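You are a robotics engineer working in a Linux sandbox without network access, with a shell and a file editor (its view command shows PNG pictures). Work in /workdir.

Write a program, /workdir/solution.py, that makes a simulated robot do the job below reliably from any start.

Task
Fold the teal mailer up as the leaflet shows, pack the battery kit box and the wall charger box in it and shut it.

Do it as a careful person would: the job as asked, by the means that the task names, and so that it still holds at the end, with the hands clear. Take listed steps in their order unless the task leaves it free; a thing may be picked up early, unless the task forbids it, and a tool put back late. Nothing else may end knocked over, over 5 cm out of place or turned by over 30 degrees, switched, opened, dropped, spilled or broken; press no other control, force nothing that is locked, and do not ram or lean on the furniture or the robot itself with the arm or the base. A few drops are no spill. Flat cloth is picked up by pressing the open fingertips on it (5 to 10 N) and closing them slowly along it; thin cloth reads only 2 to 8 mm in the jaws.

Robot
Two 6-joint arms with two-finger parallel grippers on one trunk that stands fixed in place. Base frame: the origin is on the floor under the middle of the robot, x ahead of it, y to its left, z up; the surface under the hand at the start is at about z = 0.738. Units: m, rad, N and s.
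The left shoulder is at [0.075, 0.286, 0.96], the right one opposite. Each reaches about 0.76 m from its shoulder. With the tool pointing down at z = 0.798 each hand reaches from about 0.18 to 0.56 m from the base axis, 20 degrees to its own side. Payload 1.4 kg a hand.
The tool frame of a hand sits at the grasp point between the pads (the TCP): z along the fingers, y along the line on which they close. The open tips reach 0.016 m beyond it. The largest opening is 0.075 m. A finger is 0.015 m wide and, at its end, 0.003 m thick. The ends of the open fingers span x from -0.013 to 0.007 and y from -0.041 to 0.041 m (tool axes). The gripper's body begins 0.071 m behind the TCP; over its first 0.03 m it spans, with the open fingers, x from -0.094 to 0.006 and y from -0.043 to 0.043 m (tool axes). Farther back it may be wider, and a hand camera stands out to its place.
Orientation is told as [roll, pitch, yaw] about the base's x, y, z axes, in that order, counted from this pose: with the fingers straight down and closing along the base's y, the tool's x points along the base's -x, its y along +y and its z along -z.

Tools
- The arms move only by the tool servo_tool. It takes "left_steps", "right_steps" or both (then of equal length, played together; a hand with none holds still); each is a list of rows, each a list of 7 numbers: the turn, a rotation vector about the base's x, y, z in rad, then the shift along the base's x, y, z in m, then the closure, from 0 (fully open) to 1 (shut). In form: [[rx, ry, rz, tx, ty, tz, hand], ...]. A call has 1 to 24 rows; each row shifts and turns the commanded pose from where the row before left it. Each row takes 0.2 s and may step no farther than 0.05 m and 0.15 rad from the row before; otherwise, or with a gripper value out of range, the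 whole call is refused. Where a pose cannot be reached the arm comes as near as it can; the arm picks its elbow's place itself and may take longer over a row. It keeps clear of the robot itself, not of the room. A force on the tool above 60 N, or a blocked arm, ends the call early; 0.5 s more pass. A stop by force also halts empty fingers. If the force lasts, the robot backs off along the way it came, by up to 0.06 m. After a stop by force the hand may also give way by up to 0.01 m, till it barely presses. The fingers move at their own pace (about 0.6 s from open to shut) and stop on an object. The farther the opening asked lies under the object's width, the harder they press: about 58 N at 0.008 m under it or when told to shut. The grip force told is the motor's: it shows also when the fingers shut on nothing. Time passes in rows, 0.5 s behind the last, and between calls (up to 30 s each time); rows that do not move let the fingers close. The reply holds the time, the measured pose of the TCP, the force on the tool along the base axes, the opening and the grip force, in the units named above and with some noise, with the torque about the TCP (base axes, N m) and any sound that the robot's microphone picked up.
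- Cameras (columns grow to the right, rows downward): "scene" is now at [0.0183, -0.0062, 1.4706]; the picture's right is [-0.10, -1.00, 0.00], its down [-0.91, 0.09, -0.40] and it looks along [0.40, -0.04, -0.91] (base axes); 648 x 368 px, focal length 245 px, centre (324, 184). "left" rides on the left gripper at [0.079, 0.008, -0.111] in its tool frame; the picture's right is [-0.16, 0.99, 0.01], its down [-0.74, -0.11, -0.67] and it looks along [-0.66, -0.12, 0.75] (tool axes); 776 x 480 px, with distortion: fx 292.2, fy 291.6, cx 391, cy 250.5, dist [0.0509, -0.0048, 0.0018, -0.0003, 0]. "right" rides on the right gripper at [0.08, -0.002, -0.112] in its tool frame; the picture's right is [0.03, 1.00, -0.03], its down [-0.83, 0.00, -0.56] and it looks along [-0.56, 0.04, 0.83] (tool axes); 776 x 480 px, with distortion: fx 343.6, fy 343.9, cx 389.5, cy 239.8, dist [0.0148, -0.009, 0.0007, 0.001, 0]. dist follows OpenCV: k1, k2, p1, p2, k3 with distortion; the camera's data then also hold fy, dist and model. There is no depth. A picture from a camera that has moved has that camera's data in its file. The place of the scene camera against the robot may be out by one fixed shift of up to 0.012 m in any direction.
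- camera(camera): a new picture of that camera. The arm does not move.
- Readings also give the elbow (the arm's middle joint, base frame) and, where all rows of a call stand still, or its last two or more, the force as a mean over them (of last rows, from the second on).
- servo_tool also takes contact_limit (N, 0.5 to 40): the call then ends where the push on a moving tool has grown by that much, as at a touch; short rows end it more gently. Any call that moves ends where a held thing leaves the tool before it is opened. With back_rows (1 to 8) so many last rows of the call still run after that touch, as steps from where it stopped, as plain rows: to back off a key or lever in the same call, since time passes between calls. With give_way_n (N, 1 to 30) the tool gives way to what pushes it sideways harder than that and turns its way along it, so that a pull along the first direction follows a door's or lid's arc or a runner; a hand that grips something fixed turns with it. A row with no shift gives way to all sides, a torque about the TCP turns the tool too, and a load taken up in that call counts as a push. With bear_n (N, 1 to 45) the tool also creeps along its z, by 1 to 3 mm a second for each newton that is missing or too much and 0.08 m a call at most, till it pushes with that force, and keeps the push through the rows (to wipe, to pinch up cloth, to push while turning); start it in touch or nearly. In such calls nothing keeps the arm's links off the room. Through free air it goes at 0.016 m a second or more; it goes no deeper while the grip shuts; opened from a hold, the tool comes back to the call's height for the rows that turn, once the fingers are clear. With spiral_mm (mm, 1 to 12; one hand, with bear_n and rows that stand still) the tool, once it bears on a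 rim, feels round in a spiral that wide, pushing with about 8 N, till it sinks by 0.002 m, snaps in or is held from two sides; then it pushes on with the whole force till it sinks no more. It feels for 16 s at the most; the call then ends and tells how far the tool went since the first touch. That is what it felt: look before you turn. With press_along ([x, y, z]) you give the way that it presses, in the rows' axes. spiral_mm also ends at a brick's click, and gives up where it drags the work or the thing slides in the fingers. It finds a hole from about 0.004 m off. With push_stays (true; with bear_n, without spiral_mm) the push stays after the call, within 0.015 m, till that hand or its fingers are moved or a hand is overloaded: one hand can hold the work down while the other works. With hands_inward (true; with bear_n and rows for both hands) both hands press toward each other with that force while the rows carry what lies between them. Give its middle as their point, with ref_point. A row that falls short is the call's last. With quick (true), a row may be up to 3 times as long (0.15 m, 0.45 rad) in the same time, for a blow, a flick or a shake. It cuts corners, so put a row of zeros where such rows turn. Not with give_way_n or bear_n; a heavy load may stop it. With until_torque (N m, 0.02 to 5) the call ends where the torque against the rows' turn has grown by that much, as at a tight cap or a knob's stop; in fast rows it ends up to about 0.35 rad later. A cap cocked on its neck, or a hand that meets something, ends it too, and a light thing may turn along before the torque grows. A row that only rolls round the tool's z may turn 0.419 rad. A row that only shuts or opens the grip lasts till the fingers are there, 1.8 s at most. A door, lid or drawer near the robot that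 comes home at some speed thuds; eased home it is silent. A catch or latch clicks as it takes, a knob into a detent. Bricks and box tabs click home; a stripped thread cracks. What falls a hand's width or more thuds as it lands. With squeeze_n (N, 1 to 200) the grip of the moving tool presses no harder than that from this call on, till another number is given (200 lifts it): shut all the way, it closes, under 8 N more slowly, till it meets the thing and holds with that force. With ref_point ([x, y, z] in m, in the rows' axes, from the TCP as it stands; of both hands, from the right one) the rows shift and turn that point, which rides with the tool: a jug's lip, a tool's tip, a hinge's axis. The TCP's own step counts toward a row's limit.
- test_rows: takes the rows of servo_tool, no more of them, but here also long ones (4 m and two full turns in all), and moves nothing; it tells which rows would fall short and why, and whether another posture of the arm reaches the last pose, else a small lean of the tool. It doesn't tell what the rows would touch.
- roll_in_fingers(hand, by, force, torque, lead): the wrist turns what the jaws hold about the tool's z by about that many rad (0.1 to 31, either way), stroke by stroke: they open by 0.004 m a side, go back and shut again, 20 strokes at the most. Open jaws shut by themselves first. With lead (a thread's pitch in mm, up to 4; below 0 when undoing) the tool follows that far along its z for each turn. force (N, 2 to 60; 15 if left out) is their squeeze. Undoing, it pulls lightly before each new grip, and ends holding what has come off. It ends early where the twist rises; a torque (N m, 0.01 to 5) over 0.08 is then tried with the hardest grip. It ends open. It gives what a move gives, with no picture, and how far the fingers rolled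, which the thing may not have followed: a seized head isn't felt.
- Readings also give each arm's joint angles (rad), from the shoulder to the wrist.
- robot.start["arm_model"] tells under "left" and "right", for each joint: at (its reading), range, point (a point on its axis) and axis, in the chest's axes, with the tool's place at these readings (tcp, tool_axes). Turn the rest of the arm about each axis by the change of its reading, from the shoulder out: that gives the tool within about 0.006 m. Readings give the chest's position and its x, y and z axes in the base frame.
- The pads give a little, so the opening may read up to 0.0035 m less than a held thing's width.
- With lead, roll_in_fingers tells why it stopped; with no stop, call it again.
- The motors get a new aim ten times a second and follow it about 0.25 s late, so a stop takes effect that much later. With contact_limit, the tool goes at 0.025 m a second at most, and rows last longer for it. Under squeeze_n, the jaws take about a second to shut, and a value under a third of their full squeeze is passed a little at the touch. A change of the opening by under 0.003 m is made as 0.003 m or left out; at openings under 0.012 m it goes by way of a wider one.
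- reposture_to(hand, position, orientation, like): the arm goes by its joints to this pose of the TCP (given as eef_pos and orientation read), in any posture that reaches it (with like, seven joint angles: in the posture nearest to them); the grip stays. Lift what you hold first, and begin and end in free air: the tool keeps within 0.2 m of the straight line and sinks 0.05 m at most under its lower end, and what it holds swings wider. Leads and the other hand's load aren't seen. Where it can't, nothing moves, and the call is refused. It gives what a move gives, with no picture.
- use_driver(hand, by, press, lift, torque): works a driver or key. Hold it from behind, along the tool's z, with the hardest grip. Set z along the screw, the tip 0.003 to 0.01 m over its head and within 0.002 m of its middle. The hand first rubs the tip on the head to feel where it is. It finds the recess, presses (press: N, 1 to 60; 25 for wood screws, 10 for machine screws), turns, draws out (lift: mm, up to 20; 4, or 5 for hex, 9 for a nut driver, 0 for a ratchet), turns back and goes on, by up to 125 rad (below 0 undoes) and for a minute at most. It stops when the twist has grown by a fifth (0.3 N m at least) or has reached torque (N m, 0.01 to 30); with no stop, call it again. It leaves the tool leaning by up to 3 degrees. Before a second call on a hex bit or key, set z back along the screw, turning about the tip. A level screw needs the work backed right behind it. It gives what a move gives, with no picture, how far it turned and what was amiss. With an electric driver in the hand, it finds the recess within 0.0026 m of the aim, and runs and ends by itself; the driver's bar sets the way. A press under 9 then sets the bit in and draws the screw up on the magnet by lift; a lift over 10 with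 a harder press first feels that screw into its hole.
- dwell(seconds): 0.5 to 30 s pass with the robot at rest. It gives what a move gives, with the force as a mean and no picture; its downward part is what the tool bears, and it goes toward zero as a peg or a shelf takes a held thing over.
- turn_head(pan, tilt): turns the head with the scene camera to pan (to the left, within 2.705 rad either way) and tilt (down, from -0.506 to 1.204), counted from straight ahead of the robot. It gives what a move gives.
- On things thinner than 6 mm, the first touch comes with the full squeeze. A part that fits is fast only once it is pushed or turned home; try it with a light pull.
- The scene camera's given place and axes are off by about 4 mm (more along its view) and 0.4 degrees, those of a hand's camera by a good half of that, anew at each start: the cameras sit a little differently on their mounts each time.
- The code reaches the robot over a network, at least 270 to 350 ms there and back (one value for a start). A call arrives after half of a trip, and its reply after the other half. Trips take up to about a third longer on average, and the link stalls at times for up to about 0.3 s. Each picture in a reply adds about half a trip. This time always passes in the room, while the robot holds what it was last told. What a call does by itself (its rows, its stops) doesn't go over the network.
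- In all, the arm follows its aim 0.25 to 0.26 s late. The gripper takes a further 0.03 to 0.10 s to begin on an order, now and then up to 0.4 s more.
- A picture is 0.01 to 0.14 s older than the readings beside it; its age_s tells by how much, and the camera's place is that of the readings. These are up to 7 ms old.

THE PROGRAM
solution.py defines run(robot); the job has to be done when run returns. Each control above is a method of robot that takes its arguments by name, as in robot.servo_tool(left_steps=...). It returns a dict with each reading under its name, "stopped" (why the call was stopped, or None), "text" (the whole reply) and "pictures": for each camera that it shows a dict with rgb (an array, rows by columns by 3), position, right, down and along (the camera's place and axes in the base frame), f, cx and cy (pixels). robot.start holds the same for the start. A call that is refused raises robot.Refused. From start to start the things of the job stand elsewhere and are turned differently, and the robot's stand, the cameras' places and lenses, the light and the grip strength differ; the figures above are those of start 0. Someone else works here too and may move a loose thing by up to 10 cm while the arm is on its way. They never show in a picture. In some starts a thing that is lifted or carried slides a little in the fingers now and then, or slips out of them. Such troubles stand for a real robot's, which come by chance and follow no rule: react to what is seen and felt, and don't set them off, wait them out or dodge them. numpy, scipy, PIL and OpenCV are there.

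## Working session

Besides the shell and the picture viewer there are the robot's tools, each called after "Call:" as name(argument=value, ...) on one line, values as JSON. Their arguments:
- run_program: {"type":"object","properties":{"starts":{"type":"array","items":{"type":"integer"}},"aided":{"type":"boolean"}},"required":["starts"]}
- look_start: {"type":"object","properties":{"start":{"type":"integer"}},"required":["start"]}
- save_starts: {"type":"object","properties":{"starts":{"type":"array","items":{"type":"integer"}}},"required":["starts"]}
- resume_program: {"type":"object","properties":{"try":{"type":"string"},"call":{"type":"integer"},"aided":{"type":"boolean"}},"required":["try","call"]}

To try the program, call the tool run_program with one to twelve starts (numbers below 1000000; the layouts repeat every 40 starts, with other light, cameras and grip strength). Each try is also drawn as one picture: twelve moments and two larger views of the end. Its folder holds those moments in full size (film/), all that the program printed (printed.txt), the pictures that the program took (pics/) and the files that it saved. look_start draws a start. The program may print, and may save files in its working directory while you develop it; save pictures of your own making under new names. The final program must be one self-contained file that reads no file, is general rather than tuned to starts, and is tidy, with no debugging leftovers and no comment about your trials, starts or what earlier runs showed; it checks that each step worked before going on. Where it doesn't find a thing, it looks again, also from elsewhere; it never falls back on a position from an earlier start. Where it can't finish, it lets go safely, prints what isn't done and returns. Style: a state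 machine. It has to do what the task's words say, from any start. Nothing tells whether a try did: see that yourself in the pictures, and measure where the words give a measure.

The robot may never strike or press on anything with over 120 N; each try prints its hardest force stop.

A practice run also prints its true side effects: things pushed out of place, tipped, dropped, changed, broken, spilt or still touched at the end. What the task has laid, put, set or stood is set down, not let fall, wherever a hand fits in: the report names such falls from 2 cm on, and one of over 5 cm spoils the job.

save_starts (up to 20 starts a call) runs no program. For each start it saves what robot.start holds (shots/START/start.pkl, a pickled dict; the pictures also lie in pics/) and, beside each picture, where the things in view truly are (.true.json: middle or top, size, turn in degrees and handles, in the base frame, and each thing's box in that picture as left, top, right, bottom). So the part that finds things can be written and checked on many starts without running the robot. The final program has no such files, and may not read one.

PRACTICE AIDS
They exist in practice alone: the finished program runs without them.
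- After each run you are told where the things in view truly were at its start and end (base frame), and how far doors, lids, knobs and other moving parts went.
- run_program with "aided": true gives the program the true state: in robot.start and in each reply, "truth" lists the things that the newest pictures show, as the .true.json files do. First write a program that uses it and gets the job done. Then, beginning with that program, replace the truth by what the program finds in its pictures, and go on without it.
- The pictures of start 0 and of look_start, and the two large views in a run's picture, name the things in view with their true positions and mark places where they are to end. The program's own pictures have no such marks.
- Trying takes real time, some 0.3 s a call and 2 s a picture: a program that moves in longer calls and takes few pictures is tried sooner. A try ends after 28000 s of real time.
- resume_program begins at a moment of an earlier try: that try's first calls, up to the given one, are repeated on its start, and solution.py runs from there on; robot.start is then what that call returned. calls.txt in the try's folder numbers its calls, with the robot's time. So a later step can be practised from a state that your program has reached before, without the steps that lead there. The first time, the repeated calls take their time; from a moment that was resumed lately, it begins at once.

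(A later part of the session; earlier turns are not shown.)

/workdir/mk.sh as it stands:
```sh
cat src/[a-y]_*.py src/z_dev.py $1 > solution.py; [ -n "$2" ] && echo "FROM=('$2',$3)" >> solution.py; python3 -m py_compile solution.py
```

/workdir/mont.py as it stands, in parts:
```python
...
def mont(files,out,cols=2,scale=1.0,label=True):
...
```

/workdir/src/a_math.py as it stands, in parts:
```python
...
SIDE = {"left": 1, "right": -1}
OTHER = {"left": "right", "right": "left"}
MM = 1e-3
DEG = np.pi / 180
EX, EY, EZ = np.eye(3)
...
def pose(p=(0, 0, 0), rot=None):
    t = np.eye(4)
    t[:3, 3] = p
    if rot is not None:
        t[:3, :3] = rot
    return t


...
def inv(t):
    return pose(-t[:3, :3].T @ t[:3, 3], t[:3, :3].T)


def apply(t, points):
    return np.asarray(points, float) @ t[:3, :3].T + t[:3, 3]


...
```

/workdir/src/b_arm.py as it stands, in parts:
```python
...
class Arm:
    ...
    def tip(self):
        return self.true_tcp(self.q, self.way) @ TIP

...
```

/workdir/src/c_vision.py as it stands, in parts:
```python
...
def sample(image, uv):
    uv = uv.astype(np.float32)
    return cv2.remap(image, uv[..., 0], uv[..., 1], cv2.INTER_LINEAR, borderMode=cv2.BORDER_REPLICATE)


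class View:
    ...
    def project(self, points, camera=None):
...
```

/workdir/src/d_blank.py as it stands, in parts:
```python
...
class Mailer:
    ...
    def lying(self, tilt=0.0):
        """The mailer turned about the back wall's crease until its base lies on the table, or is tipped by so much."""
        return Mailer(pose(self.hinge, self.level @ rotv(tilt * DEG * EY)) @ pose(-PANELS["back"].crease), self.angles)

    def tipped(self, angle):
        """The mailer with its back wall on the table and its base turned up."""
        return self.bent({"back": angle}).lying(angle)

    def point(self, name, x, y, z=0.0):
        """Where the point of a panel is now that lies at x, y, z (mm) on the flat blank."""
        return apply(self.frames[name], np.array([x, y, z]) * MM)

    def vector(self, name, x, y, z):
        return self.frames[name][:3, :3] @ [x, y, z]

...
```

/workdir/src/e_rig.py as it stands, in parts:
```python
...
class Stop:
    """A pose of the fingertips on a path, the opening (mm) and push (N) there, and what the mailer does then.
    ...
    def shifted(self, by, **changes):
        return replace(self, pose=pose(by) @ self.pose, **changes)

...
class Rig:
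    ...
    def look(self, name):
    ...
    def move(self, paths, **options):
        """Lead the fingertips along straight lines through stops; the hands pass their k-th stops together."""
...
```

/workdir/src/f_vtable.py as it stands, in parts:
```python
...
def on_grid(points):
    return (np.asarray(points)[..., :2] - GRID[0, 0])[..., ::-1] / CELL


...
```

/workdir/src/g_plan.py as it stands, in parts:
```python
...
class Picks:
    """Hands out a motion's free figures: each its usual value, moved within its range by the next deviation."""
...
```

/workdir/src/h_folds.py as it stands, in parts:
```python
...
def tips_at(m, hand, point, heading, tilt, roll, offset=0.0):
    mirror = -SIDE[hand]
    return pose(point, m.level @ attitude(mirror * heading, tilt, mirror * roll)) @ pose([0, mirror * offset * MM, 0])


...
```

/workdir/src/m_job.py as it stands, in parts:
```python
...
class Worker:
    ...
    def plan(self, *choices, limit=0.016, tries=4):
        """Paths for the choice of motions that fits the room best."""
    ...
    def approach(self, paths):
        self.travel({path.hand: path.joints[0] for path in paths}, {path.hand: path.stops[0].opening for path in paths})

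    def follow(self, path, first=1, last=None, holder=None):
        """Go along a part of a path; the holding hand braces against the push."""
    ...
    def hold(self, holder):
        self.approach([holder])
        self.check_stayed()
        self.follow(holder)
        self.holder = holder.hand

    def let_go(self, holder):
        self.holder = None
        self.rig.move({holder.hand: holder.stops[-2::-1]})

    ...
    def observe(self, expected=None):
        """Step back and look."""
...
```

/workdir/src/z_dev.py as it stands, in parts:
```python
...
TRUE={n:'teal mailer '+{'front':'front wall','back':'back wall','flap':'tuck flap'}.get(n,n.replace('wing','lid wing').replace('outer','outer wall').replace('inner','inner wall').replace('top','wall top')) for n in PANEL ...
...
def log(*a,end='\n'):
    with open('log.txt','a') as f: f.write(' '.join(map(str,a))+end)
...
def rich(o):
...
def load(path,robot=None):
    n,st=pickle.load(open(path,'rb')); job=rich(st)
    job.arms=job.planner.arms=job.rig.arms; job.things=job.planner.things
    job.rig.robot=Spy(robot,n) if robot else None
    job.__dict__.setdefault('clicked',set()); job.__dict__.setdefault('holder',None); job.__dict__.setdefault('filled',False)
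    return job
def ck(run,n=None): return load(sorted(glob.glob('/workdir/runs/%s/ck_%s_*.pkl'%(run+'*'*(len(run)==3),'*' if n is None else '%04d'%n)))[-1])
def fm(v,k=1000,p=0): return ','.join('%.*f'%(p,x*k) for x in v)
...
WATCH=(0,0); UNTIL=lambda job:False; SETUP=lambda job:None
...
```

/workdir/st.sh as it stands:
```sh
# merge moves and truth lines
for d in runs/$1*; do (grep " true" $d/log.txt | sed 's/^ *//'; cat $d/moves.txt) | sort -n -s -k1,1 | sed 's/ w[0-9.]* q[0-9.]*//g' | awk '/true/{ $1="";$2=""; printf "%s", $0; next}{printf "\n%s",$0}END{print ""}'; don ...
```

```bash
cd /workdir && for r in "37 163 180" "23 200 215" "23 260 275" "9 127 160" "5 188 203"; do set -- $r; echo "-- $1"; awk -v a=$2 -v b=$3 '$1>=a && $1<=b' runs/100_start$1/moves.txt | cut -c1-170; done
```

```text
-- 37
166 |l 101,85,-0 e-3.8,1.8,-2.5 F-0,0,31 p0,0,-28 w0.0 q0.91
169 |l 101,85,-0 e-3.8,1.8,-2.5 F-1,1,31 p0,0,-28 w0.0 q0.91 |r -108,-67,13 e-1.4,-2.6,-0.0 F-0,0,1 p0,0,0 w75.0 q1.91
173 |l 102,85,-2 e-3.1,1.7,-4.3 F3,1,31 p-3,0,-28 w0.0 q0.91 |r -104,-70,14 e2.8,-5.5,-1.0 F-6,-1,-3 p6,-0,1 w59.5 q1.91
176 |l 104,84,2 e-1.4,0.5,-0.4 F-1,0,31 p0,0,-28 w0.0 q0.91 |r -19,-67,165 e-2.4,-2.5,-1.6 F2,2,-0 p0,0,0 w0.0 q1.66
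178 |l 105,82,2 e1.3,-0.8,3.6 F2,-1,14 p0,0,-10 w0.0 q0.92 |r -48,-91,279 e3.7,3.7,3.6 F0,0,-2 p0,0,0 w0.0 q1.45
180 |l 110,81,53 e-0.2,0.7,-0.8 F-1,1,-2 p0,0,0 w0.0 q0.76
-- 23
203 |r 108,-102,-4 e-3.9,-8.4,-6.4 F1,1,30 p0,0,-28 w0.0 q0.59
206 |l -109,50,10 e-2.2,-1.7,-2.0 F0,1,2 p0,0,0 w75.0 q2.63 |r 108,-102,-5 e-4.0,-8.6,-6.6 F1,2,29 p0,0,-28 w0.0 q0.59
210 |l -100,59,16 e6.5,7.2,1.2 F-5,2,-3 p6,-0,1 w59.4 q2.62 |r 107,-102,-4 e-4.3,-9.1,-6.1 F4,1,29 p-3,0,-28 w0.0 q0.60
213 |l -14,55,170 e2.7,1.5,3.3 F2,1,0 p0,0,0 w0.0 q2.20 |r 108,-103,-5 e-3.8,-9.8,-7.0 F-1,-1,29 p0,0,-28 w0.0 q0.60
215 |l -46,77,283 e2.8,0.2,1.2 F-0,-0,-2 p0,0,0 w0.0 q1.82 |r 109,-101,-0 e2.7,2.6,7.7 F-1,-3,15 p0,0,-10 w0.0 q0.57
-- 23
263 |r 101,-98,-5 e-4.8,-3.9,-6.8 F1,4,29 p0,0,-28 w0.0 q0.69
266 |l -107,42,17 e-1.1,-0.6,-1.2 F-0,1,2 p0,0,0 w75.0 q2.60 |r 101,-99,-6 e-4.7,-4.6,-8.1 F-2,1,28 p0,0,-28 w0.0 q0.70
269 |l -101,49,23 e5.0,6.4,2.4 F-5,3,-3 p6,0,1 w59.6 q2.59 |r 99,-98,-5 e-7.0,-3.7,-6.7 F3,3,29 p-3,-0,-28 w0.0 q0.70
273 |l -17,45,167 e-0.1,0.5,0.5 F2,1,1 p0,0,0 w0.0 q2.20 |r 101,-99,-5 e-4.1,-5.0,-7.2 F-0,-1,28 p0,0,-28 w0.0 q0.68
275 |l -49,68,278 e1.9,2.2,-0.5 F0,-1,-1 p0,0,0 w0.0 q1.82 |r 104,-97,1 e2.9,3.5,8.6 F-2,-4,13 p0,0,-10 w0.0 q0.65
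-- 9
130 |l 101,96,-3 e-7.1,1.3,-5.9 F2,1,29 p0,0,-28 w0.0 q1.65
133 |l 101,96,-3 e-7.1,1.4,-5.9 F1,-0,29 p0,0,-28 w0.0 q1.65 |r -107,-69,14 e-0.9,0.6,1.3 F0,-0,1 p0,0,0 w74.3 q1.68
136 |l 103,95,-3 e-6.0,0.7,-5.6 F5,-1,30 p-3,-0,-28 w0.0 q1.65 |r -106,-74,12 e0.2,-4.0,-2.1 F-6,-1,-2 p6,0,1 w59.2 q1.67
139 |l 101,96,-4 e-7.2,1.1,-6.1 F1,-0,28 p0,0,-28 w0.0 q1.65 |r -17,-71,165 e0.1,-0.9,-1.6 F2,2,-0 p0,0,0 w0.0 q1.41
141 |l 105,94,1 e7.3,-1.3,8.5 F-1,0,15 p0,0,-10 w0.0 q1.64 |r -48,-93,279 e1.1,3.6,2.8 F1,-1,-2 p0,0,0 w0.0 q1.20
143 |l 93,103,122 e3.2,-0.2,3.1 F-1,-0,-2 p0,0,0 w0.0 q1.54
154 |l 102,96,-1 e-3.1,1.7,-2.8 F-0,0,31 p0,0,-28 w0.0 q0.94
159 |l 102,96,1 e-2.7,1.5,-1.4 F1,-1,31 p0,0,-28 w0.0 q0.93 |r -24,-63,158 e-7.1,0.2,-9.2 F2,2,0 p0,0,0 w2.4 q1.58
160 |l 102,96,0 e-2.6,1.5,-1.9 F2,-1,30 p0,0,-28 w0.0 q0.93 |r -17,-61,151 e6.2,2.2,5.8 F-5,-1,1 p0,0,0 w2.4 q0.87
-- 5
191 |l 101,33,1 e-3.2,0.3,-2.2 F1,0,30 p0,0,-28 w0.0 q1.25
194 |l 101,33,-0 e-3.5,0.3,-2.8 F-0,-0,31 p0,0,-28 w0.0 q1.25 |r -109,-78,8 e-2.7,-5.9,-5.0 F1,-1,1 p0,0,0 w74.8 q1.73
197 |l 102,34,-1 e-2.3,0.6,-3.8 F3,-2,30 p-3,0,-28 w0.0 q1.25 |r -104,-74,13 e1.7,-1.5,-1.6 F-6,-1,-3 p6,-0,1 w59.6 q1.71
201 |l 103,34,4 e-0.9,0.7,0.9 F2,-1,30 p0,0,-28 w0.0 q1.25 |r -21,-69,171 e-3.7,1.7,3.5 F2,4,0 p0,0,0 w2.2 q1.50
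202 |l 104,34,3 e-0.8,0.7,0.4 F1,-2,29 p0,0,-28 w0.0 q1.25 |r -19,-67,157 e3.7,3.7,11.8 F-5,-2,1 p0,0,0 w2.2 q0.89
203 |l 105,30,37 e0.3,-2.7,-0.8 F-0,-1,-1 p0,0,0 w0.0 q1.20
```

```bash
cd /workdir && cat exp/g1.py; sed -n '/^class Arm/,$p' src/b_arm.py | sed -n '/def compliance/,/def calibrate/p'; ls runs/100_start37/ck*
```

```text
MOST=1
TRIALS=[(10,8,5),(0,0,5),(4,8,5),(12,22,5),(10,8,9),(20,8,5),(10,8,13),(-10,-10,5),(12,35,5),(0,8,5)]
def SETUP(job):
    S=job.rig.robot; rig=job.rig; H='left'; arm=rig.arms[H]
    def motion(m,yaw,tilt,roll,pick,hand):
        y=SIDE[hand]*35; pick(0,1); force=8
        axle=m.point("base",-66.4,y,-1); out=m.vector("base",-1,0,0); radius=69
        def stop(angle,beyond,opening=59.0,inward=0.0,upward=0.0):
            ray,lift=(np.cos(a*DEG)*out+np.sin(a*DEG)*EZ for a in (angle,angle+90))
            tips=tips_at(m,hand,axle+(radius+beyond)*MM*ray+0.006*abs(np.sin(tilt*DEG))*EZ,90+yaw,tilt,-roll,-29.5)
            return Stop(tips,opening,upward*lift-inward*ray,m.bent({'front':angle}),("front","base","table"),speed=0.05)
        return [stop(0,0,75).shifted(0.03*EZ),stop(0,0,75).shifted(0.01*EZ,exact=True),stop(0,0,75).shifted(0.001*EZ),stop(0,0,59,0,-1),
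                replace(stop(0,0,59,force,-2),pause=1),replace(stop(3,0,59,force,1),speed=0.02),replace(stop(13,0,59,force,2.5),speed=0.03),
                *(stop(13,0,59,f,2.5) for f in (6.5,5.3,4.3,3.4,2.6,1.8)),stop(1,0,59),stop(1,0,75),stop(0,0,75).shifted(0.03*EZ)]
    for k,g in enumerate(TRIALS):
        if k%4==0:
            if k: job.let_go(holder); job.observe()
            m=job.mailer.lying()
            work,holder=job.plan({H:partial(motion,m,*g),OTHER[H]:partial(hold_base,m)})
            job.hold(holder); job.approach([work])
        work.stops=motion(m,*g,Picks(),H)
        try:
            job.follow(work,0,7,holder=holder); rig.look(H)
            log(g,'F %.1f'%S.truth[TRUE['front']]['now'],end=' ')
            for j in range(7,14):
                e=m.level.T@gap(arm.goal,arm.tip)[0]; log('%.1f:F%s e%s'%(np.linalg.norm(arm.push),fm((m.level.T@arm.force)[::2],1),fm(e[::2])),end=' ')
                if e[0]>0.012 or j==13: break
                job.follow(work,j,j+1,holder=holder)
            job.follow(work,13,holder=holder); log('')
        except Trouble as e: log(g,e); rig.move({H:work.stops[-1:]})
UNTIL=lambda job:True
    def compliance(self):
        return np.array([self.jacobian(self.goal_q)[1][:3] @ self.lead(self.goal_q, axis) for axis in np.eye(3)]).T

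    def row_to(self, q):
        """The aim and opening for a servo row; the aim leads the joints by their lag, so that they come to rest at q."""
        self.way = np.clip(self.way + (q - self.goal_q) / 0.003, -1, 1)
        self.goal_q = q
        lead = (self.lag_terms(q) * self.lag).sum(1) + self.trim + self.lead(q, self.push, self.push_at)
        self.aim_q = np.clip(q + lead, self.low + 0.01, self.high - 0.01)
        return self.chain(self.aim_q)[0], self.opening

    def learn_lag(self):
        terms = self.lag_terms(self.q)
        for j in np.flatnonzero(np.abs(self.way) > 0.99):
            gain = self.lag_cov[j] @ terms[j]
            gain /= terms[j] @ gain + 0.004 ** 2
            self.lag[j] += gain * np.clip(self.aim_q[j] - self.q[j] - terms[j] @ self.lag[j], -0.03, 0.03)
            self.lag_cov[j] -= np.outer(gain, terms[j] @ self.lag_cov[j])
            self.lag_cov[j, 0, 0] += 0.0005 ** 2

    def calibrate(self, camera, cov):
runs/100_start37/ck_0039_.pkl
runs/100_start37/ck_0064_.pkl
runs/100_start37/ck_0080_.pkl
runs/100_start37/ck_0109_.pkl
runs/100_start37/ck_0127_.pkl
runs/100_start37/ck_0163_.pkl
runs/100_start37/ck_0176_.pkl
runs/100_start37/ck_0188_.pkl
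runs/100_start37/ck_0201_.pkl
runs/100_start37/ck_0213_.pkl
runs/100_start37/ck_0225_.pkl
runs/100_start37/ck_0237_.pkl
```

```bash
cd /workdir && cat > exp/g2.py <<'E'
MOST=1
# yaw tilt roll force down
TRIALS=[(10,16,5,5.7,3),(10,16,5,10,3),(10,16,5,10,8),(10,16,0,10,8),(0,0,2,10,8),(0,0,2,6,8),(10,16,9,10,8),(0,16,3,10,8)]
def SETUP(job):
    S=job.rig.robot; rig=job.rig; H='right'; arm=rig.arms[H]
    def motion(m,yaw,tilt,roll,force,down,pick,hand):
        y=SIDE[hand]*65; pick(0,1)
        axle=m.point("base",66.4,y,-1); out=m.vector("base",-1,0,0); radius=0.2019
        def stop(angle,opening=59.0,inward=0.0,upward=0.0):
            ray,lift=(np.cos(a*DEG)*out+np.sin(a*DEG)*EZ for a in (angle,angle+90))
            tips=tips_at(m,hand,axle+radius*ray+0.1*tilt*MM*EZ,90+yaw,tilt,-roll,-29.5)
            return Stop(tips,opening,upward*lift-inward*ray,m.tipped(angle),("front","base","table"),speed=0.05)
        return [stop(0,75).shifted(0.03*EZ),stop(0,75).shifted(0.01*EZ,exact=True),stop(0,75).shifted(0.001*EZ),stop(0,59,0,-down+1),
                replace(stop(0,59,force,-down),pause=1),replace(stop(1,59,force,1),speed=0.02),replace(stop(3.5,59,force,1.1),speed=0.03),
                stop(8,59,force,1.5),stop(0.3,59),stop(0.3,75),stop(0,75).shifted(0.03*EZ)]
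    def tell(m):
        rig.look('scene'); b=S.truth[TRUE['back']]; f=arm.tip@pose([0,SIDE[H]*-0.5*arm.width,0]); g=arm.tip@pose([0,SIDE[H]*0.5*arm.width,0])
        f,g=sorted((apply(inv(m.place),t[:3,3]) for t in (f,g)),key=lambda p:p[0])
        log('| t%.0f edge %.1f tip %s o%.1f F%s'%(S.t,202*np.sin(b['now']*DEG),fm(f[::2],p=1),g[2]*1000,fm((m.level.T@arm.force)[::2],1)),end=' ')
    for k,g in enumerate(TRIALS):
        if k%4==0:
            if k: job.let_go(holder); job.observe()
            m=job.mailer.lying()
            work,holder=job.plan({H:partial(motion,m,*g),OTHER[H]:partial(hold_back,m)})
            job.hold(holder); job.approach([work])
        work.stops=motion(m,*g,Picks(),H)
        try:
            log(g,end=' ')
            job.follow(work,0,5,holder=holder); tell(m)
            if k in (0,4): rig.look(H); rig.look(OTHER[H])
            job.follow(work,5,7,holder=holder); tell(m); tell(m)
            job.follow(work,7,8,holder=holder); tell(m); tell(m)
            job.follow(work,8,holder=holder); log('')
        except Trouble as e: log(g,e); rig.move({H:work.stops[-1:]})
UNTIL=lambda job:True
E
sh mk.sh exp/g2.py 100_start37 163
```

```text
(no output)
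```

Call:
resume_program(try="100_start37", call=163, aided=true)

```text
start 37: the program ran to its end; ended at 512 s after 117 calls; force stops 0; side effects: post box back is still touched; picture: runs/101_start37/film.png
truly, at the start (base frame, m): teal mailer middle [0.38, 0.199, 0.749], turned -46.0 degrees; battery kit box middle [0.652, 0.108, 0.756], turned -69.0 degrees; teal mailer inside top [0.383, 0.202, 0.75], turned -46.0 degrees; wall charger box middle [0.375, -0.105, 0.759], turned 154.0 degrees; teal mailer left outer wall middle [0.281, 0.302, 0.749], turned to 0.0 degrees (shut 90.0, open 0.0); teal mailer left wall top middle [0.255, 0.33, 0.749], turned to 0.0 degrees (shut 90.0, open 0.0); teal mailer left back ear middle [0.359, 0.366, 0.749], turned to 0.0 degrees (shut 90.0, open 0.0); teal mailer left front ear middle [0.215, 0.228, 0.749], turned to -0.0 degrees (shut 90.0, open 0.0); teal mailer left inner wall middle [0.229, 0.357, 0.749], turned to 0.0 degrees (shut 90.0, open 0.0); teal mailer back wall middle [0.453, 0.269, 0.749], turned to -0.0 degrees (shut 90.0, open 0.0); teal mailer front wall middle [0.308, 0.129, 0.749], turned to 0.0 degrees (shut 90.0, open 0.0); lens ring middle [0.563, -0.353, 0.763], turned -80.0 degrees; lens ring middle [0.572, -0.404, 0.763], turned -80.0 degrees; camera module middle [0.552, -0.29, 0.766], turned -80.0 degrees; teal mailer left lid wing middle [0.441, 0.427, 0.749], turned to 0.0 degrees (shut 90.0, open 0.0); camera module middle [0.542, -0.239, 0.766], turned -80.0 degrees
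truly, at the end (base frame, m): teal mailer middle [0.415, 0.079, 0.749], turned -71.0 degrees; battery kit box middle [0.356, 0.502, 0.756], turned 31.0 degrees; teal mailer inside top [0.419, 0.081, 0.75], turned -71.0 degrees; wall charger box middle [0.414, -0.36, 0.759], turned -180.0 degrees; teal mailer left back ear middle [0.466, 0.239, 0.749], turned to 0.2 degrees (shut 90.0, open 0.0); teal mailer front wall middle [0.32, 0.047, 0.749], turned to -0.1 degrees (shut 90.0, open 0.0); teal mailer back wall middle [0.511, 0.112, 0.749], turned to 0.0 degrees (shut 90.0, open 0.0); teal mailer left lid wing middle [0.566, 0.261, 0.749], turned to 0.1 degrees (shut 90.0, open 0.0); teal mailer right front ear middle [0.365, -0.081, 0.749], turned to 0.1 degrees (shut 90.0, open 0.0); teal mailer lid middle [0.605, 0.144, 0.749], turned to 0.0 degrees (shut 90.0, open 0.0); teal mailer left outer wall middle [0.369, 0.215, 0.749], turned to 0.1 degrees (shut 90.0, open 0.0); teal mailer left wall top middle [0.357, 0.251, 0.749], turned to -0.0 degrees (shut 90.0, open 0.0); teal mailer right outer wall middle [0.462, -0.056, 0.749], turned to -0.0 degrees (shut 90.0, open 0.0); teal mailer left inner wall middle [0.345, 0.286, 0.749], turned to -0.0 degrees (shut 90.0, open 0.0); teal mailer left front ear middle [0.278, 0.175, 0.749], turned to 0.0 degrees (shut 90.0, open 0.0); teal mailer right wall top middle [0.474, -0.092, 0.749], turned to -0.0 degrees (shut 90.0, open 0.0)
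truly, parts that move: teal mailer left outer wall turns from 90 (shut) to 0 (open) degrees: 0 at the start, 0 to 1.4 on the way, 0.1 at the end; teal mailer left wall top turns from 90 (shut) to 0 (open) degrees: 0 at the start, 0 to 0 on the way, -0 at the end; teal mailer left back ear turns from 90 (shut) to 0 (open) degrees: 0 at the start, 0 to 0.2 on the way, 0.2 at the end; teal mailer left front ear turns from 90 (shut) to 0 (open) degrees: -0 at the start, -0 to -0 on the way, 0 at the end; teal mailer left inner wall turns from 90 (shut) to 0 (open) degrees: 0 at the start, 0 to 0 on the way, -0 at the end; teal mailer back wall turns from 90 (shut) to 0 (open) degrees: -0 at the start, -0 to 7.1 on the way, 0 at the end; teal mailer front wall turns from 90 (shut) to 0 (open) degrees: 0 at the start, -0.1 to 2.5 on the way, -0.1 at the end; teal mailer left lid wing turns from 90 (shut) to 0 (open) degrees: 0 at the start, 0 to 0.1 on the way, 0.1 at the end
```

```bash
cd /workdir && cat runs/101*/log.txt; ls runs/101*/pics | head -20
```

```text
resumed /workdir/runs/100_start37/ck_0163_.pkl
163 PLAN motion r[0] l[107,59,67,2,7]  0s
(10, 16, 5, 5.7, 3) | t0 edge -0.0 tip -136.1,-1.9 o3.3 F-5,10 | t0 edge 10.2 tip -135.3,0.5 o5.6 F-3,-5 | t0 edge 10.2 tip -135.3,0.5 o5.6 F-3,-5 | t0 edge 23.6 tip -132.0,26.7 o32.1 F-7,-3 | t0 edge 23.6 tip -132.0,26.7 o32.1 F-7,-3 
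(10, 16, 5, 10, 3) | t0 edge -0.0 tip -135.4,-1.3 o3.4 F-8,4 | t0 edge -0.0 tip -135.4,-1.1 o3.7 F-8,-10 | t0 edge -0.0 tip -135.4,-1.1 o3.7 F-8,-10 | t0 edge 0.0 tip -55.9,64.8 o86.2 F1,-0 | t0 edge 0.0 tip -55.9,64.8 o86.2 F1,-0 
(10, 16, 5, 10, 8) | t0 edge -0.0 tip -135.8,-1.8 o3.2 F-9,10 | t0 edge -0.0 tip -135.2,-2.1 o3.1 F-11,-9 | t0 edge -0.0 tip -135.2,-2.1 o3.1 F-11,-9 | t0 edge 0.0 tip -58.2,62.5 o83.7 F1,1 | t0 edge 0.0 tip -58.2,62.5 o83.7 F1,1 
(10, 16, 0, 10, 8) | t0 edge -0.0 tip -130.4,2.0 o3.2 F-8,9    [211] right hand out of reach, approached as far as the arm can: row 8 (row 8: the arm would meet the other arm; sho
| t0 edge 4.2 tip -126.3,5.9 o8.2 F-9,-2 | t0 edge 4.2 tip -126.3,5.9 o8.2 F-9,-2    [214] left hand out of reach, approached as far as the arm can: row 1 (row 1: the arm would meet the other arm; shor
   [214] right hand out of reach, approached as far as the arm can: row 1 (row 1: the arm would meet the other arm; sho
   [214] stopped in row 1 (left hand): the arm was blocked (hand on something outside); the commanded pose is now the m
(10, 16, 0, 10, 8) stopped in row 1 (left hand): the arm was blocked (hand on something outside); the commanded pose is now the measured one
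 224 saw 0.96 @404,89/10.7  0s
224 PLAN motion r[0] l[109,78,56,9,25]  1s
(0, 0, 2, 10, 8) | t0 edge -0.0 tip -132.4,-0.7 o1.9 F-7,9 | t0 edge 10.9 tip -124.0,10.2 o15.0 F-7,-3 | t0 edge 10.9 tip -124.0,10.2 o15.0 F-7,-3 | t0 edge 25.0 tip -120.6,26.5 o31.4 F-7,-2 | t0 edge 25.0 tip -120.6,26.5 o31.4 F-7,-2 
(0, 0, 2, 6, 8) | t0 edge -0.0 tip -132.3,-0.9 o1.9 F-5,10 | t0 edge 12.3 tip -122.2,11.8 o16.7 F-5,-2 | t0 edge 12.3 tip -122.2,11.8 o16.7 F-5,-2 | t0 edge 25.0 tip -121.6,26.2 o31.2 F-4,-2 | t0 edge 25.0 tip -121.6,26.2 o31.2 F-4,-2 
(10, 16, 9, 10, 8) | t0 edge -0.0 tip -140.7,0.9 o8.6 F-9,12 | t0 edge 0.0 tip -59.2,44.2 o69.7 F-0,-3 | t0 edge 0.0 tip -59.2,44.2 o69.7 F-0,-3 | t0 edge 0.0 tip -54.1,59.5 o85.3 F-1,-2 | t0 edge 0.0 tip -54.1,59.5 o85.3 F-1,-2 
(0, 16, 3, 10, 8) | t0 edge -0.0 tip -134.5,0.9 o3.6 F-8,12 | t0 edge 0.0 tip -58.3,35.2 o54.8 F-0,-2 | t0 edge 0.0 tip -58.3,35.2 o54.8 F-0,-2 | t0 edge 0.0 tip -53.4,51.8 o71.6 F1,-2 | t0 edge 0.0 tip -53.4,51.8 o71.6 F1,-2 
END walls 280 real 323 cpu 5
203_scene.json
203_scene.png
210_scene.json
210_scene.png
211_right.json
211_right.png
212_left.json
212_left.png
214_scene.json
214_scene.png
215_scene.json
215_scene.png
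217_scene.json
217_scene.png
218_scene.json
218_scene.png
224_scene.json
224_scene.png
226_scene.json
226_scene.png
```

```bash
cd /workdir && cat src/f_vtable.py; sed -n '1,75p' src/i_room.py; cat mont.py | head -20
```

```text
# ---------------------------------------------------------------- the table

def on_grid(points):
    return (np.asarray(points)[..., :2] - GRID[0, 0])[..., ::-1] / CELL


def distance_to(mask):
    """For each cell of the grid, how far outside the mask it lies in m; below nought inside."""
    outside, inside = (cv2.distanceTransform(part.astype(np.uint8), cv2.DIST_L2, 5) for part in (~mask, mask))
    return np.clip(outside - inside, -200, 200) * CELL


def hull(corners):
    mask = np.zeros(GRID.shape[:2], np.uint8)
    return cv2.fillConvexPoly(mask, cv2.convexHull(np.round(on_grid(corners)).astype(np.int32)), 1) > 0


class Table:
    """What the head's camera shows round the flat blank, as distances: to the table's rim, the leaflet, other things."""

    def __init__(self, view, mailer, cartons):
        self.margin = 0.012
        self.z = z = mailer.place[2, 3] - HALF_CARD
        shades = np.log(cv2.GaussianBlur(view.image, (0, 0), 0.6) + 15)
        slope = np.hypot(cv2.Sobel(shades, -1, 1, 0), cv2.Sobel(shades, -1, 0, 1)).max(2) / 8
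        smooth = distance_to(view.from_above(cv2.medianBlur(slope, 3) < 0.02, z) > 0.5) < -0.007
        light, teal = view.from_above(view.light, z), view.from_above(view.teal, z)
        warmth = view.from_above(shades[..., 0] - shades[..., 2], z)
        blank = distance_to(np.any([hull(apply(mailer.frames[name], PANELS[name].corners)) for name in NAMES], 0))
        known = np.min([blank] + [distance_to(hull(view.on_level(view.project(carton.points(FLANKS)), z))) - 0.01
                                  for carton in cartons], 0)
        beside = smooth & (blank > 0) & (blank < 0.07)
        labels = cv2.connectedComponents((smooth & (known > 0)).astype(np.uint8))[1]
        patches = [labels == k for k in np.unique(labels[(distance_to(labels == 0) > 0.018) & (GRID[..., 0] > 0.19)])]
        patches = [patch for patch in patches if patch.sum() > 100 and np.median(light[patch]) > 0.8 * np.median(light[beside])
                   and abs(np.median(warmth[patch]) - np.median(warmth[beside])) < 0.15]
        own = np.vstack([GRID[patch] for patch in patches if (patch & beside).any()]
                        + [thing.place[:2, 3] for thing in (mailer, *cartons)])
        tops = [hull(cv2.boxPoints(cv2.minAreaRect(own.astype(np.float32))))] + [hull(GRID[patch]) for patch in patches]
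        self.rim = -distance_to(np.maximum.accumulate(distance_to(distance_to(np.any(tops, 0)) < 0.035) < -0.02, 0))
        bare = distance_to(np.any(patches + [known < 0.012], 0))
        things = distance_to(distance_to((bare > 0.015) & (self.rim > 0)) < -0.013) - 0.013
        pictured = distance_to((teal > 0.2) & (blank > 0.02) & (blank < 0.25) & (self.rim > 0.3)) < -0.012
        board = (bare > 0.017) & (distance_to(pictured) < 0.13)
        self.leaflet = distance_to(hull(GRID[board]) if board.any() else board)
        self.things = distance_to((things < 0) & (self.leaflet > 0.02))
        self.plain = np.min([distance_to(bare > 0.012), self.rim, self.leaflet], 0)

    def gaps(self, points):
        """How far points lie from the low things and from the leaflet, which leans back."""
        height = points[..., 2] - self.z
        low = sample(self.things, on_grid(points))
        leaflet = sample(self.leaflet, on_grid(points[..., :2] - 0.35 * height[..., None] * unit(points[..., :2])))
        return np.minimum(*(np.where(height < top, aside, np.maximum(aside, height - top))
                            for aside, top in ((low, 0.02), (leaflet, 0.28))))

    def gap(self, balls):
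        return (self.gaps(balls[None])[0] - balls[:, 3]).min()


# ---------------------------------------------------------------- where things should lie

WORK_PLACE = np.array([0.425, 0.07, 0.0])
FLAT_PLACE = np.array([0.402, 0.11, 4 * DEG])
WORK_LEEWAY = np.array([0.012, 0.07, 5 * DEG])


def laid_out(points, spots):
    """The points, given in a thing's own frame, for each of its spots (x, y, heading)."""
    x, y, heading = np.asarray(spots).T[..., None]
    u, v, z = np.asarray(points).T
    return np.stack(np.broadcast_arrays(x + u * np.cos(heading) - v * np.sin(heading),
                                        y + u * np.sin(heading) + v * np.cos(heading), z), -1)


def spot_of(thing):
    return np.r_[thing.place[:2, 3], thing.heading]


def all_spots(xs, ys, headings):
    return np.stack(np.meshgrid(xs, ys, np.multiply(headings, DEG)), -1).reshape(-1, 3)


def outline_points(m):
    panel, point = (column[(EDGES[3] > 0) & EDGES[4]][::3] for column in EDGES[:2])
    return np.einsum("nij,nj->ni", m.stack[panel, :3, :3], point) + m.stack[panel, :3, 3]


def awkwardness(m, table, spots):
    """How badly the mailer would lie at each spot for the next folds."""
    def lack(points, wanted):
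        return np.maximum(wanted - table.gaps(laid_out(points, spots)).min(1), 0)

    flat = m.angles["back"] < 16 or m.angles["front"] < 25
    cost = (((spots - (FLAT_PLACE if flat else WORK_PLACE)) / WORK_LEEWAY) ** 2).sum(1)
    if flat:
        # The front edge must lie on the table and leave room for the hand, and nothing may swing up under the robot's deck.
        edge = laid_out([(-0.135, 0.05, 0), (-0.135, -0.05, 0)], spots)
        room = np.minimum(edge[..., 0] - 0.205, sample(table.rim, on_grid(edge)) - 0.015).max(1)
        room = np.minimum(room, laid_out(outline_points(Mailer(np.eye(4))), spots)[..., 0].min(1) - DECK[1, 0] - 0.008)
        cost = np.sqrt(cost) + (np.maximum(-room, 0) / 0.004) ** 2 + (np.maximum(np.abs(spots[:, 1]) - 0.22, 0) / 0.02) ** 2
    else:
        beside = [(u, side * v, table.z + z) for side in (1, -1) for u in (-0.02, 0.05) for v, z in ((0.28, 0), (0.33, 0.005))]
        cost += np.minimum(lack(beside, 0) / 0.005, 2) ** 2
    corners = laid_out([(u, v, 0) for u, v in ((-0.05, 0.1), (-0.05, -0.1), (0, 0.15), (0, -0.15))], spots)
    overhang = np.maximum(-sample(table.rim, on_grid(corners)).min(1), 0)
    across = laid_out([(0, v, 0) for v in np.arange(-0.25, 0.25, 0.01)], spots)
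    uneven = sample(table.plain, on_grid(across)).min(1) < 0.005
    return cost + (lack(outline_points(m.at(0, 0, 0)), table.margin) / 0.004) ** 2 + (overhang / 0.005) ** 2 + uneven


def best_spot(m, table):
    spots = all_spots(np.arange(0.305, 0.45, 0.01), np.arange(-0.2, 0.3, 0.015), range(-48, 49, 4))
    return spots[awkwardness(m, table, spots).argmin()]


def sliding_way(m, table, goal):
    """Poses of the mailer from here to the goal, drawn back towards the robot where it would meet something."""
    start, points = spot_of(m), outline_points(m.at(0, 0, 0))
    way = [m]
    for spot in np.linspace(start, goal, 3 + int(np.linalg.norm((goal - start) * [1, 1, 0.25]) / 0.05))[1:-1]:
        nearer = spot - np.outer(np.arange(0, 0.06, 0.005), EX)
        room = np.minimum(table.gaps(laid_out(points, nearer)).min(1), table.margin)
        way.append(m.at(*nearer[(room + 0.2 * nearer[:, 0]).argmax()]))
    return way + [m.at(*goal)]


def working_zone(m, table):
    """For each cell, how far it lies outside the room that the mailer and the hands will need."""
    way = sliding_way(m, table, best_spot(m, table))
    raised = way[-1].bent({wall: max(m.angles[wall], 42) for wall in ("front", "back")})
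    way += sliding_way(raised, table, best_spot(raised, table))
    beside = [way[-1].point("base", x, side * y) for x, y in ((-170, 200), (-70, 390), (100, 390), (300, 260)) for side in (1, -1)]
import sys,cv2,numpy as np
def mont(files,out,cols=2,scale=1.0,label=True):
    ims=[]
    for f in files:
        im=cv2.imread(f) if isinstance(f,str) else f
        if scale!=1: im=cv2.resize(im,None,fx=scale,fy=scale,interpolation=cv2.INTER_AREA if scale<1 else cv2.INTER_CUBIC)
        if label and isinstance(f,str): cv2.putText(im,'/'.join(f.split('/')[-3:])[-40:],(3,12),0,0.4,(0,255,255),1)
        ims.append(im)
    h=max(i.shape[0] for i in ims);w=max(i.shape[1] for i in ims)
    rows=(len(ims)+cols-1)//cols
    M=np.zeros((rows*h,cols*w,3),np.uint8)
    for k,im in enumerate(ims):
        M[k//cols*h:k//cols*h+im.shape[0],k%cols*w:k%cols*w+im.shape[1]]=im
    cv2.imwrite(out,M)
if __name__=='__main__':
    mont(sys.argv[4:],sys.argv[1],int(sys.argv[2]),float(sys.argv[3]))
```

View /workdir/runs/101_start37/pics/211_right.png

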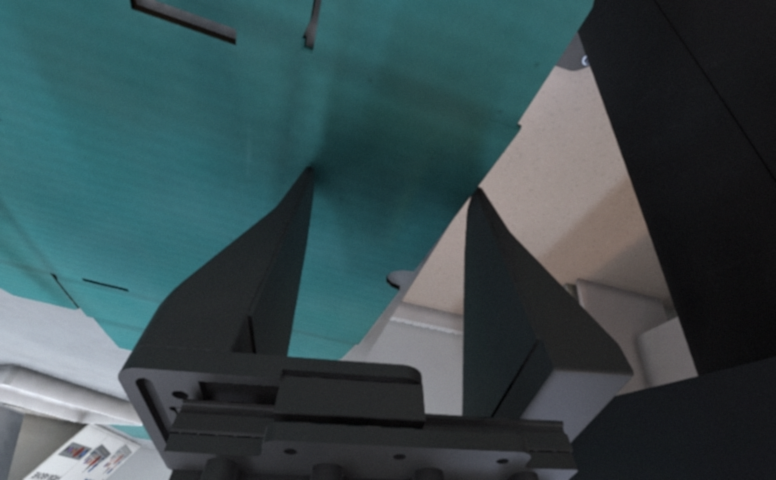

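```bash
cd /workdir && cat lib.py | head -20; sed -n '1,76p' src/c_vision.py | grep -n "GRID\|CELL\|def " ; cat > tmp/rim.py <<'E'
import sys; sys.path.insert(0,'/workdir')
from lib import *
from mont import mont
ims=[]
for s in (1,5,9,18,23,37):
    f=sorted(glob.glob('/workdir/runs/100_start%d/sight_*.pkl'%s)); job=ck('100_start%d'%s)
    d=rich(pickle.load(open(f[2],'rb')))
    for v in (d['views'][1],d['views'][2]):
        xs,ys=np.arange(0.34,0.10,-0.001),np.arange(0.3,-0.2,-0.001)
        P=np.stack(np.broadcast_arrays(xs[:,None],ys[None],job.table.z),-1)
        px=v.project(P).astype(np.float32)
        im=cv2.remap(np.ascontiguousarray(v.rgb[...,::-1]),px[...,0],px[...,1],cv2.INTER_LINEAR)
        r=sample(job.table.rim,on_grid(P))
        dots=(np.arange(len(ys))%12<2)[None]
        im[(np.abs(r)<0.0007)&dots]=(0,0,255); im[(np.abs(r-0.02)<0.0007)&dots]=(255,0,0)
        cv2.putText(im,'%d x=%.2f'%(s,v.pose[0,3]),(3,12),0,0.4,(0,255,255),1); ims.append(im)
mont(ims,'/workdir/tmp/m.png',2,0.9)
E
python3 tmp/rim.py
```

```text
import glob
for _f in sorted(glob.glob('/workdir/src/[a-z]_*.py')): exec(compile(open(_f).read(),_f,'exec'))
from mont import mont
import json
def pic_of(f):
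    p=json.load(open(f.replace('.png','.json'))); p['rgb']=cv2.imread(f)[...,::-1].copy(); return p
import sys
4:CELL = 0.005
5:GRID = np.stack(np.meshgrid(np.arange(-0.25, 1.1, CELL), np.arange(-0.8, 1.0, CELL), indexing="ij"), -1)
8:def picture_pose(picture):
13:def sample(image, uv):
21:    def __init__(self, name, picture):
41:    def project(self, points, camera=None):
51:    def rays(self, uv):
56:    def on_level(self, uv, z):
60:    def from_above(self, image, z):
62:        uv = self.project(np.insert(GRID, 2, z, -1))
65:    def hide(self, balls):
73:    def shows(self, uv):
```

View /workdir/tmp/m.png

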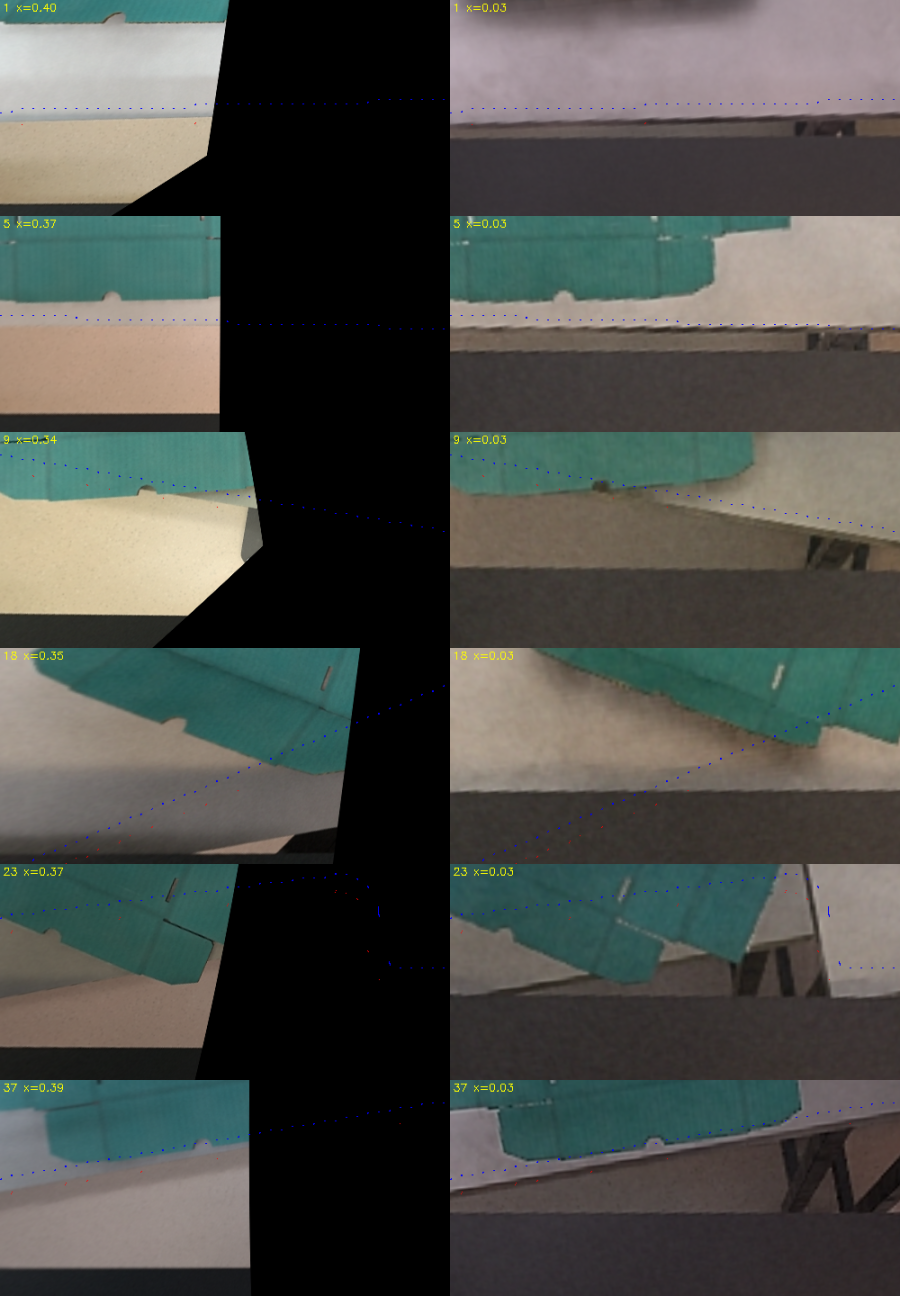

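```bash
cd /workdir && for r in "9 390 415" "18 530 560" "5 408 428"; do set -- $r; echo "-- $1"; awk -v a=$2 -v b=$3 '$1>=a && $1<=b' runs/100_start$1/moves.txt | sed 's/ q[0-9.]*//g; s/|r \([-0-9,]*\) .*/|r \1/' | cut -c1-170; done
```

```text
-- 9
391 |l 11,265,3 e-1.5,0.2,1.2 F-1,-1,1 p0,0,0 w0.0 |r -15,-36,3
395 |l 11,238,2 e-1.8,-1.5,0.8 F2,2,-2 p0,0,0 w0.0 |r -15,-36,3
399 |l 11,114,91 e-1.6,-4.0,3.3 F-0,0,3 p-0,-1,-1 w70.3 |r -15,-36,2
404 |l 22,96,34 e8.7,-9.1,22.3 F-11,2,20 p0,0,-3 w33.0 |r -15,-36,2
405 |l 27,99,31 e13.7,-6.4,18.7 F-7,1,14 p0,0,-3 w26.6 |r -15,-36,2
406 |l 29,105,25 e16.0,0.5,13.3 F-3,1,10 p0,0,-3 w9.1 |r -15,-37,2
407 |l 29,106,9 e16.2,-1.2,3.0 F-3,-1,35 p6,0,-40 w13.0 |r -15,-35,2
408 |l 30,102,10 e17.6,-0.6,4.3 F-0,-6,33 p7,-0,-46 w16.8 |r -15,-35,2
409 |l 30,108,9 e17.0,-2.2,2.6 F-8,1,43 p8,0,-51 w13.2 |r -15,-35,2
410 |l 31,103,10 e18.4,1.1,3.9 F-2,-7,37 p8,0,-51 w15.8 |r -15,-35,2
411 |l 29,104,8 e16.1,-9.7,0.8 F-13,7,44 p8,-0,-51 w15.8 |r -15,-35,2
412 |l 31,102,9 e18.5,-1.7,3.3 F-2,-4,36 p8,0,-51 w16.2 |r -15,-35,2
414 |l 16,105,97 e3.3,0.4,2.1 F1,-0,-2 p0,0,0 w43.7 |r -14,-36,3
415 |r -12,-35,40
-- 18
531 |l 11,265,2 e-1.0,-0.1,0.9 F-2,-2,2 p0,0,0 w0.0 |r -14,-36,2
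535 |l 10,240,2 e-2.0,0.5,0.1 F-0,3,-1 p0,0,0 w0.0 |r -14,-36,2
539 |l 12,111,96 e0.6,-7.3,7.5 F-0,-0,3 p0,-1,-1 w69.9 |r -14,-36,2
543 |l 15,91,39 e3.1,-13.6,27.0 F-16,8,31 p0,-0,-3 w39.9 |r -12,-38,2
544 |l 23,89,39 e11.4,-16.1,26.7 F-13,1,25 p0,-0,-3 w43.3 |r -12,-38,2
545 |l 27,90,34 e14.9,-14.6,22.4 F-8,-0,18 p0,-0,-3 w39.9 |r -12,-38,2
546 |l 28,94,32 e16.4,-10.7,19.7 F-5,-0,14 p0,-0,-3 w31.5 |r -12,-38,2
547 |l 30,99,28 e17.8,-6.2,16.2 F-3,0,12 p0,-0,-3 w22.5 |r -12,-38,2
548 |l 29,105,26 e17.7,0.2,14.0 F-2,0,11 p0,-0,-3 w8.6 |r -12,-38,2
549 |l 28,107,11 e15.6,-0.3,4.7 F-2,-2,37 p6,-0,-40 w12.8 |r -14,-38,1
550 |l 28,102,11 e16.7,-1.0,5.8 F-3,-7,34 p7,-0,-46 w16.4 |r -14,-38,1
551 |l 28,108,10 e15.8,-1.8,3.7 F-8,2,45 p8,-0,-51 w12.6 |r -13,-38,1
552 |l 29,102,11 e17.5,0.5,5.6 F-5,-8,37 p8,-0,-51 w15.5 |r -14,-38,1
553 |l 28,107,9 e15.9,-6.0,2.4 F-11,7,46 p8,-0,-51 w15.8 |r -13,-38,1
554 |l 29,101,10 e17.8,-3.2,4.5 F-3,-6,37 p8,-0,-51 w18.3 |r -14,-38,1
556 |l 7,115,90 e-4.9,9.7,-5.2 F-1,0,-3 p0,0,0 w43.9 |r -13,-38,1
557 |r -15,-35,35
-- 5
408 |r -14,-38,4
410 |l 12,264,3 e-0.4,-0.8,1.6 F-2,-3,2 p0,0,0 w0.0 |r -14,-38,4
412 |l 12,239,3 e-0.6,0.1,1.5 F1,3,-2 p0,0,0 w0.0 |r -14,-38,4
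415 |l 13,113,95 e0.6,-5.4,7.2 F-0,-0,3 p0,-1,-1 w70.0 |r -14,-38,3
420 |l 14,108,15 e0.9,3.1,2.8 F-4,-0,8 p0,-0,-3 w8.6 |r -14,-37,4
421 |l 15,108,7 e2.1,0.4,1.2 F-6,3,41 p6,-0,-40 w16.1 |r -16,-37,2
422 |l 19,108,9 e6.2,4.7,4.1 F-7,-5,41 p7,-0,-46 w16.1 |r -16,-36,2
423 |l 17,109,8 e4.3,-0.8,1.7 F-15,5,50 p8,-0,-51 w15.6 |r -16,-36,2
424 |l 20,109,9 e7.0,7.0,3.6 F-7,-4,43 p7,-0,-48 w16.3 |r -17,-35,2
425 |l 21,111,7 e8.6,-2.0,0.4 F-12,5,48 p8,-0,-51 w15.2 |r -15,-36,2
427 |l 8,115,91 e-5.1,10.2,-3.7 F-0,-0,-2 p0,0,0 w44.0 |r -14,-35,3
428 |r -12,-33,38
```

```bash
cd /workdir && cat st.sh; cat > exp/w2.py <<'E'
MOST=1; STEP=True; WATCH=(535,600,'right','scene'); UNTIL=lambda job: job.tries['left fold side']>0
E
sh mk.sh exp/w2.py 100_start18 526
```

```text
# merge moves and truth lines
for d in runs/$1*; do (grep " true" $d/log.txt | sed 's/^ *//'; cat $d/moves.txt) | sort -n -s -k1,1 | sed 's/ w[0-9.]* q[0-9.]*//g' | awk '/true/{ $1="";$2=""; printf "%s", $0; next}{printf "\n%s",$0}END{print ""}'; done
```

Call:
resume_program(try="100_start18", call=526, aided=true)

```text
start 18: the program ran to its end; ended at 1240 s after 92 calls; force stops 0; side effects: none; picture: runs/102_start18/film.png
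truly, at the start (base frame, m): teal mailer middle [0.28, 0.157, 0.733], turned -101.0 degrees; battery kit box middle [0.293, -0.167, 0.74], turned 106.0 degrees; teal mailer inside top [0.284, 0.156, 0.735], turned -101.0 degrees; wall charger box middle [0.395, -0.108, 0.745], turned 139.0 degrees; teal mailer back wall middle [0.379, 0.138, 0.733], turned to -0.0 degrees (shut 90.0, open 0.0); teal mailer right inner wall middle [0.239, -0.057, 0.733], turned to 0.0 degrees (shut 90.0, open 0.0); teal mailer front wall middle [0.181, 0.176, 0.733], turned to 0.0 degrees (shut 90.0, open 0.0); teal mailer right wall top middle [0.246, -0.021, 0.733], turned to 0.0 degrees (shut 90.0, open 0.0); teal mailer right back ear middle [0.352, 0.006, 0.733], turned to 0.0 degrees (shut 90.0, open 0.0); teal mailer left outer wall middle [0.307, 0.297, 0.733], turned to 0.0 degrees (shut 90.0, open 0.0); teal mailer right outer wall middle [0.253, 0.017, 0.733], turned to 0.0 degrees (shut 90.0, open 0.0); camera module middle [0.418, -0.26, 0.749], turned -83.0 degrees; teal mailer left back ear middle [0.403, 0.271, 0.733], turned to 0.0 degrees (shut 90.0, open 0.0); teal mailer left front ear middle [0.208, 0.308, 0.733], turned to -0.0 degrees (shut 90.0, open 0.0); teal mailer left wall top middle [0.314, 0.335, 0.733], turned to 0.0 degrees (shut 90.0, open 0.0); teal mailer right front ear middle [0.157, 0.043, 0.733], turned to -0.0 degrees (shut 90.0, open 0.0)
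truly, at the end (base frame, m): teal mailer middle [0.405, 0.056, 0.733], turned -87.0 degrees; battery kit box middle [0.343, -0.437, 0.74], turned -90.0 degrees; teal mailer inside top [0.409, 0.056, 0.735], turned -87.0 degrees; wall charger box middle [0.285, -0.298, 0.745], turned 120.0 degrees; teal mailer left lid wing middle [0.472, 0.183, 0.868], turned to 1.4 degrees (shut 90.0, open 0.0); teal mailer right lid wing middle [0.484, -0.063, 0.868], turned to 1.3 degrees (shut 90.0, open 0.0); teal mailer tuck flap middle [0.484, 0.06, 0.963], turned to 0.1 degrees (shut 90.0, open 0.0); teal mailer left wall top middle [0.4, 0.161, 0.802], turned to 93.5 degrees (shut 90.0, open 0.0); teal mailer lid middle [0.478, 0.06, 0.867], turned to -0.7 degrees (shut 90.0, open 0.0); teal mailer left outer wall middle [0.4, 0.165, 0.768], turned to 89.6 degrees (shut 90.0, open 0.0); teal mailer left inner wall middle [0.401, 0.158, 0.768], turned to 85.9 degrees (shut 90.0, open 0.0); teal mailer left back ear middle [0.438, 0.163, 0.768], turned to 89.6 degrees (shut 90.0, open 0.0); teal mailer left front ear middle [0.363, 0.159, 0.768], turned to 89.6 degrees (shut 90.0, open 0.0); teal mailer right front ear middle [0.373, -0.053, 0.768], turned to 84.0 degrees (shut 90.0, open 0.0); teal mailer right back ear middle [0.449, -0.051, 0.768], turned to 80.9 degrees (shut 90.0, open 0.0); teal mailer right outer wall middle [0.412, -0.087, 0.733], turned to 0.0 degrees (shut 90.0, open 0.0)
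truly, parts that move: teal mailer back wall turns from 90 (shut) to 0 (open) degrees: -0 at the start, -0 to 142.1 on the way, 87.5 at the end; teal mailer right inner wall turns from 90 (shut) to 0 (open) degrees: 0 at the start, 0 to 0.7 on the way, 0.2 at the end; teal mailer front wall turns from 90 (shut) to 0 (open) degrees: 0 at the start, 0 to 141.5 on the way, 87.6 at the end; teal mailer right wall top turns from 90 (shut) to 0 (open) degrees: 0 at the start, -0.3 to 0.5 on the way, -0.2 at the end; teal mailer right back ear turns from 90 (shut) to 0 (open) degrees: 0 at the start, -12.3 to 157.3 on the way, 80.9 at the end; teal mailer left outer wall turns from 90 (shut) to 0 (open) degrees: 0 at the start, -2.3 to 91.9 on the way, 89.6 at the end; teal mailer right outer wall turns from 90 (shut) to 0 (open) degrees: 0 at the start, -1.6 to 2.5 on the way, 0 at the end; teal mailer left back ear turns from 90 (shut) to 0 (open) degrees: 0 at the start, -12.3 to 157.8 on the way, 89.6 at the end
```

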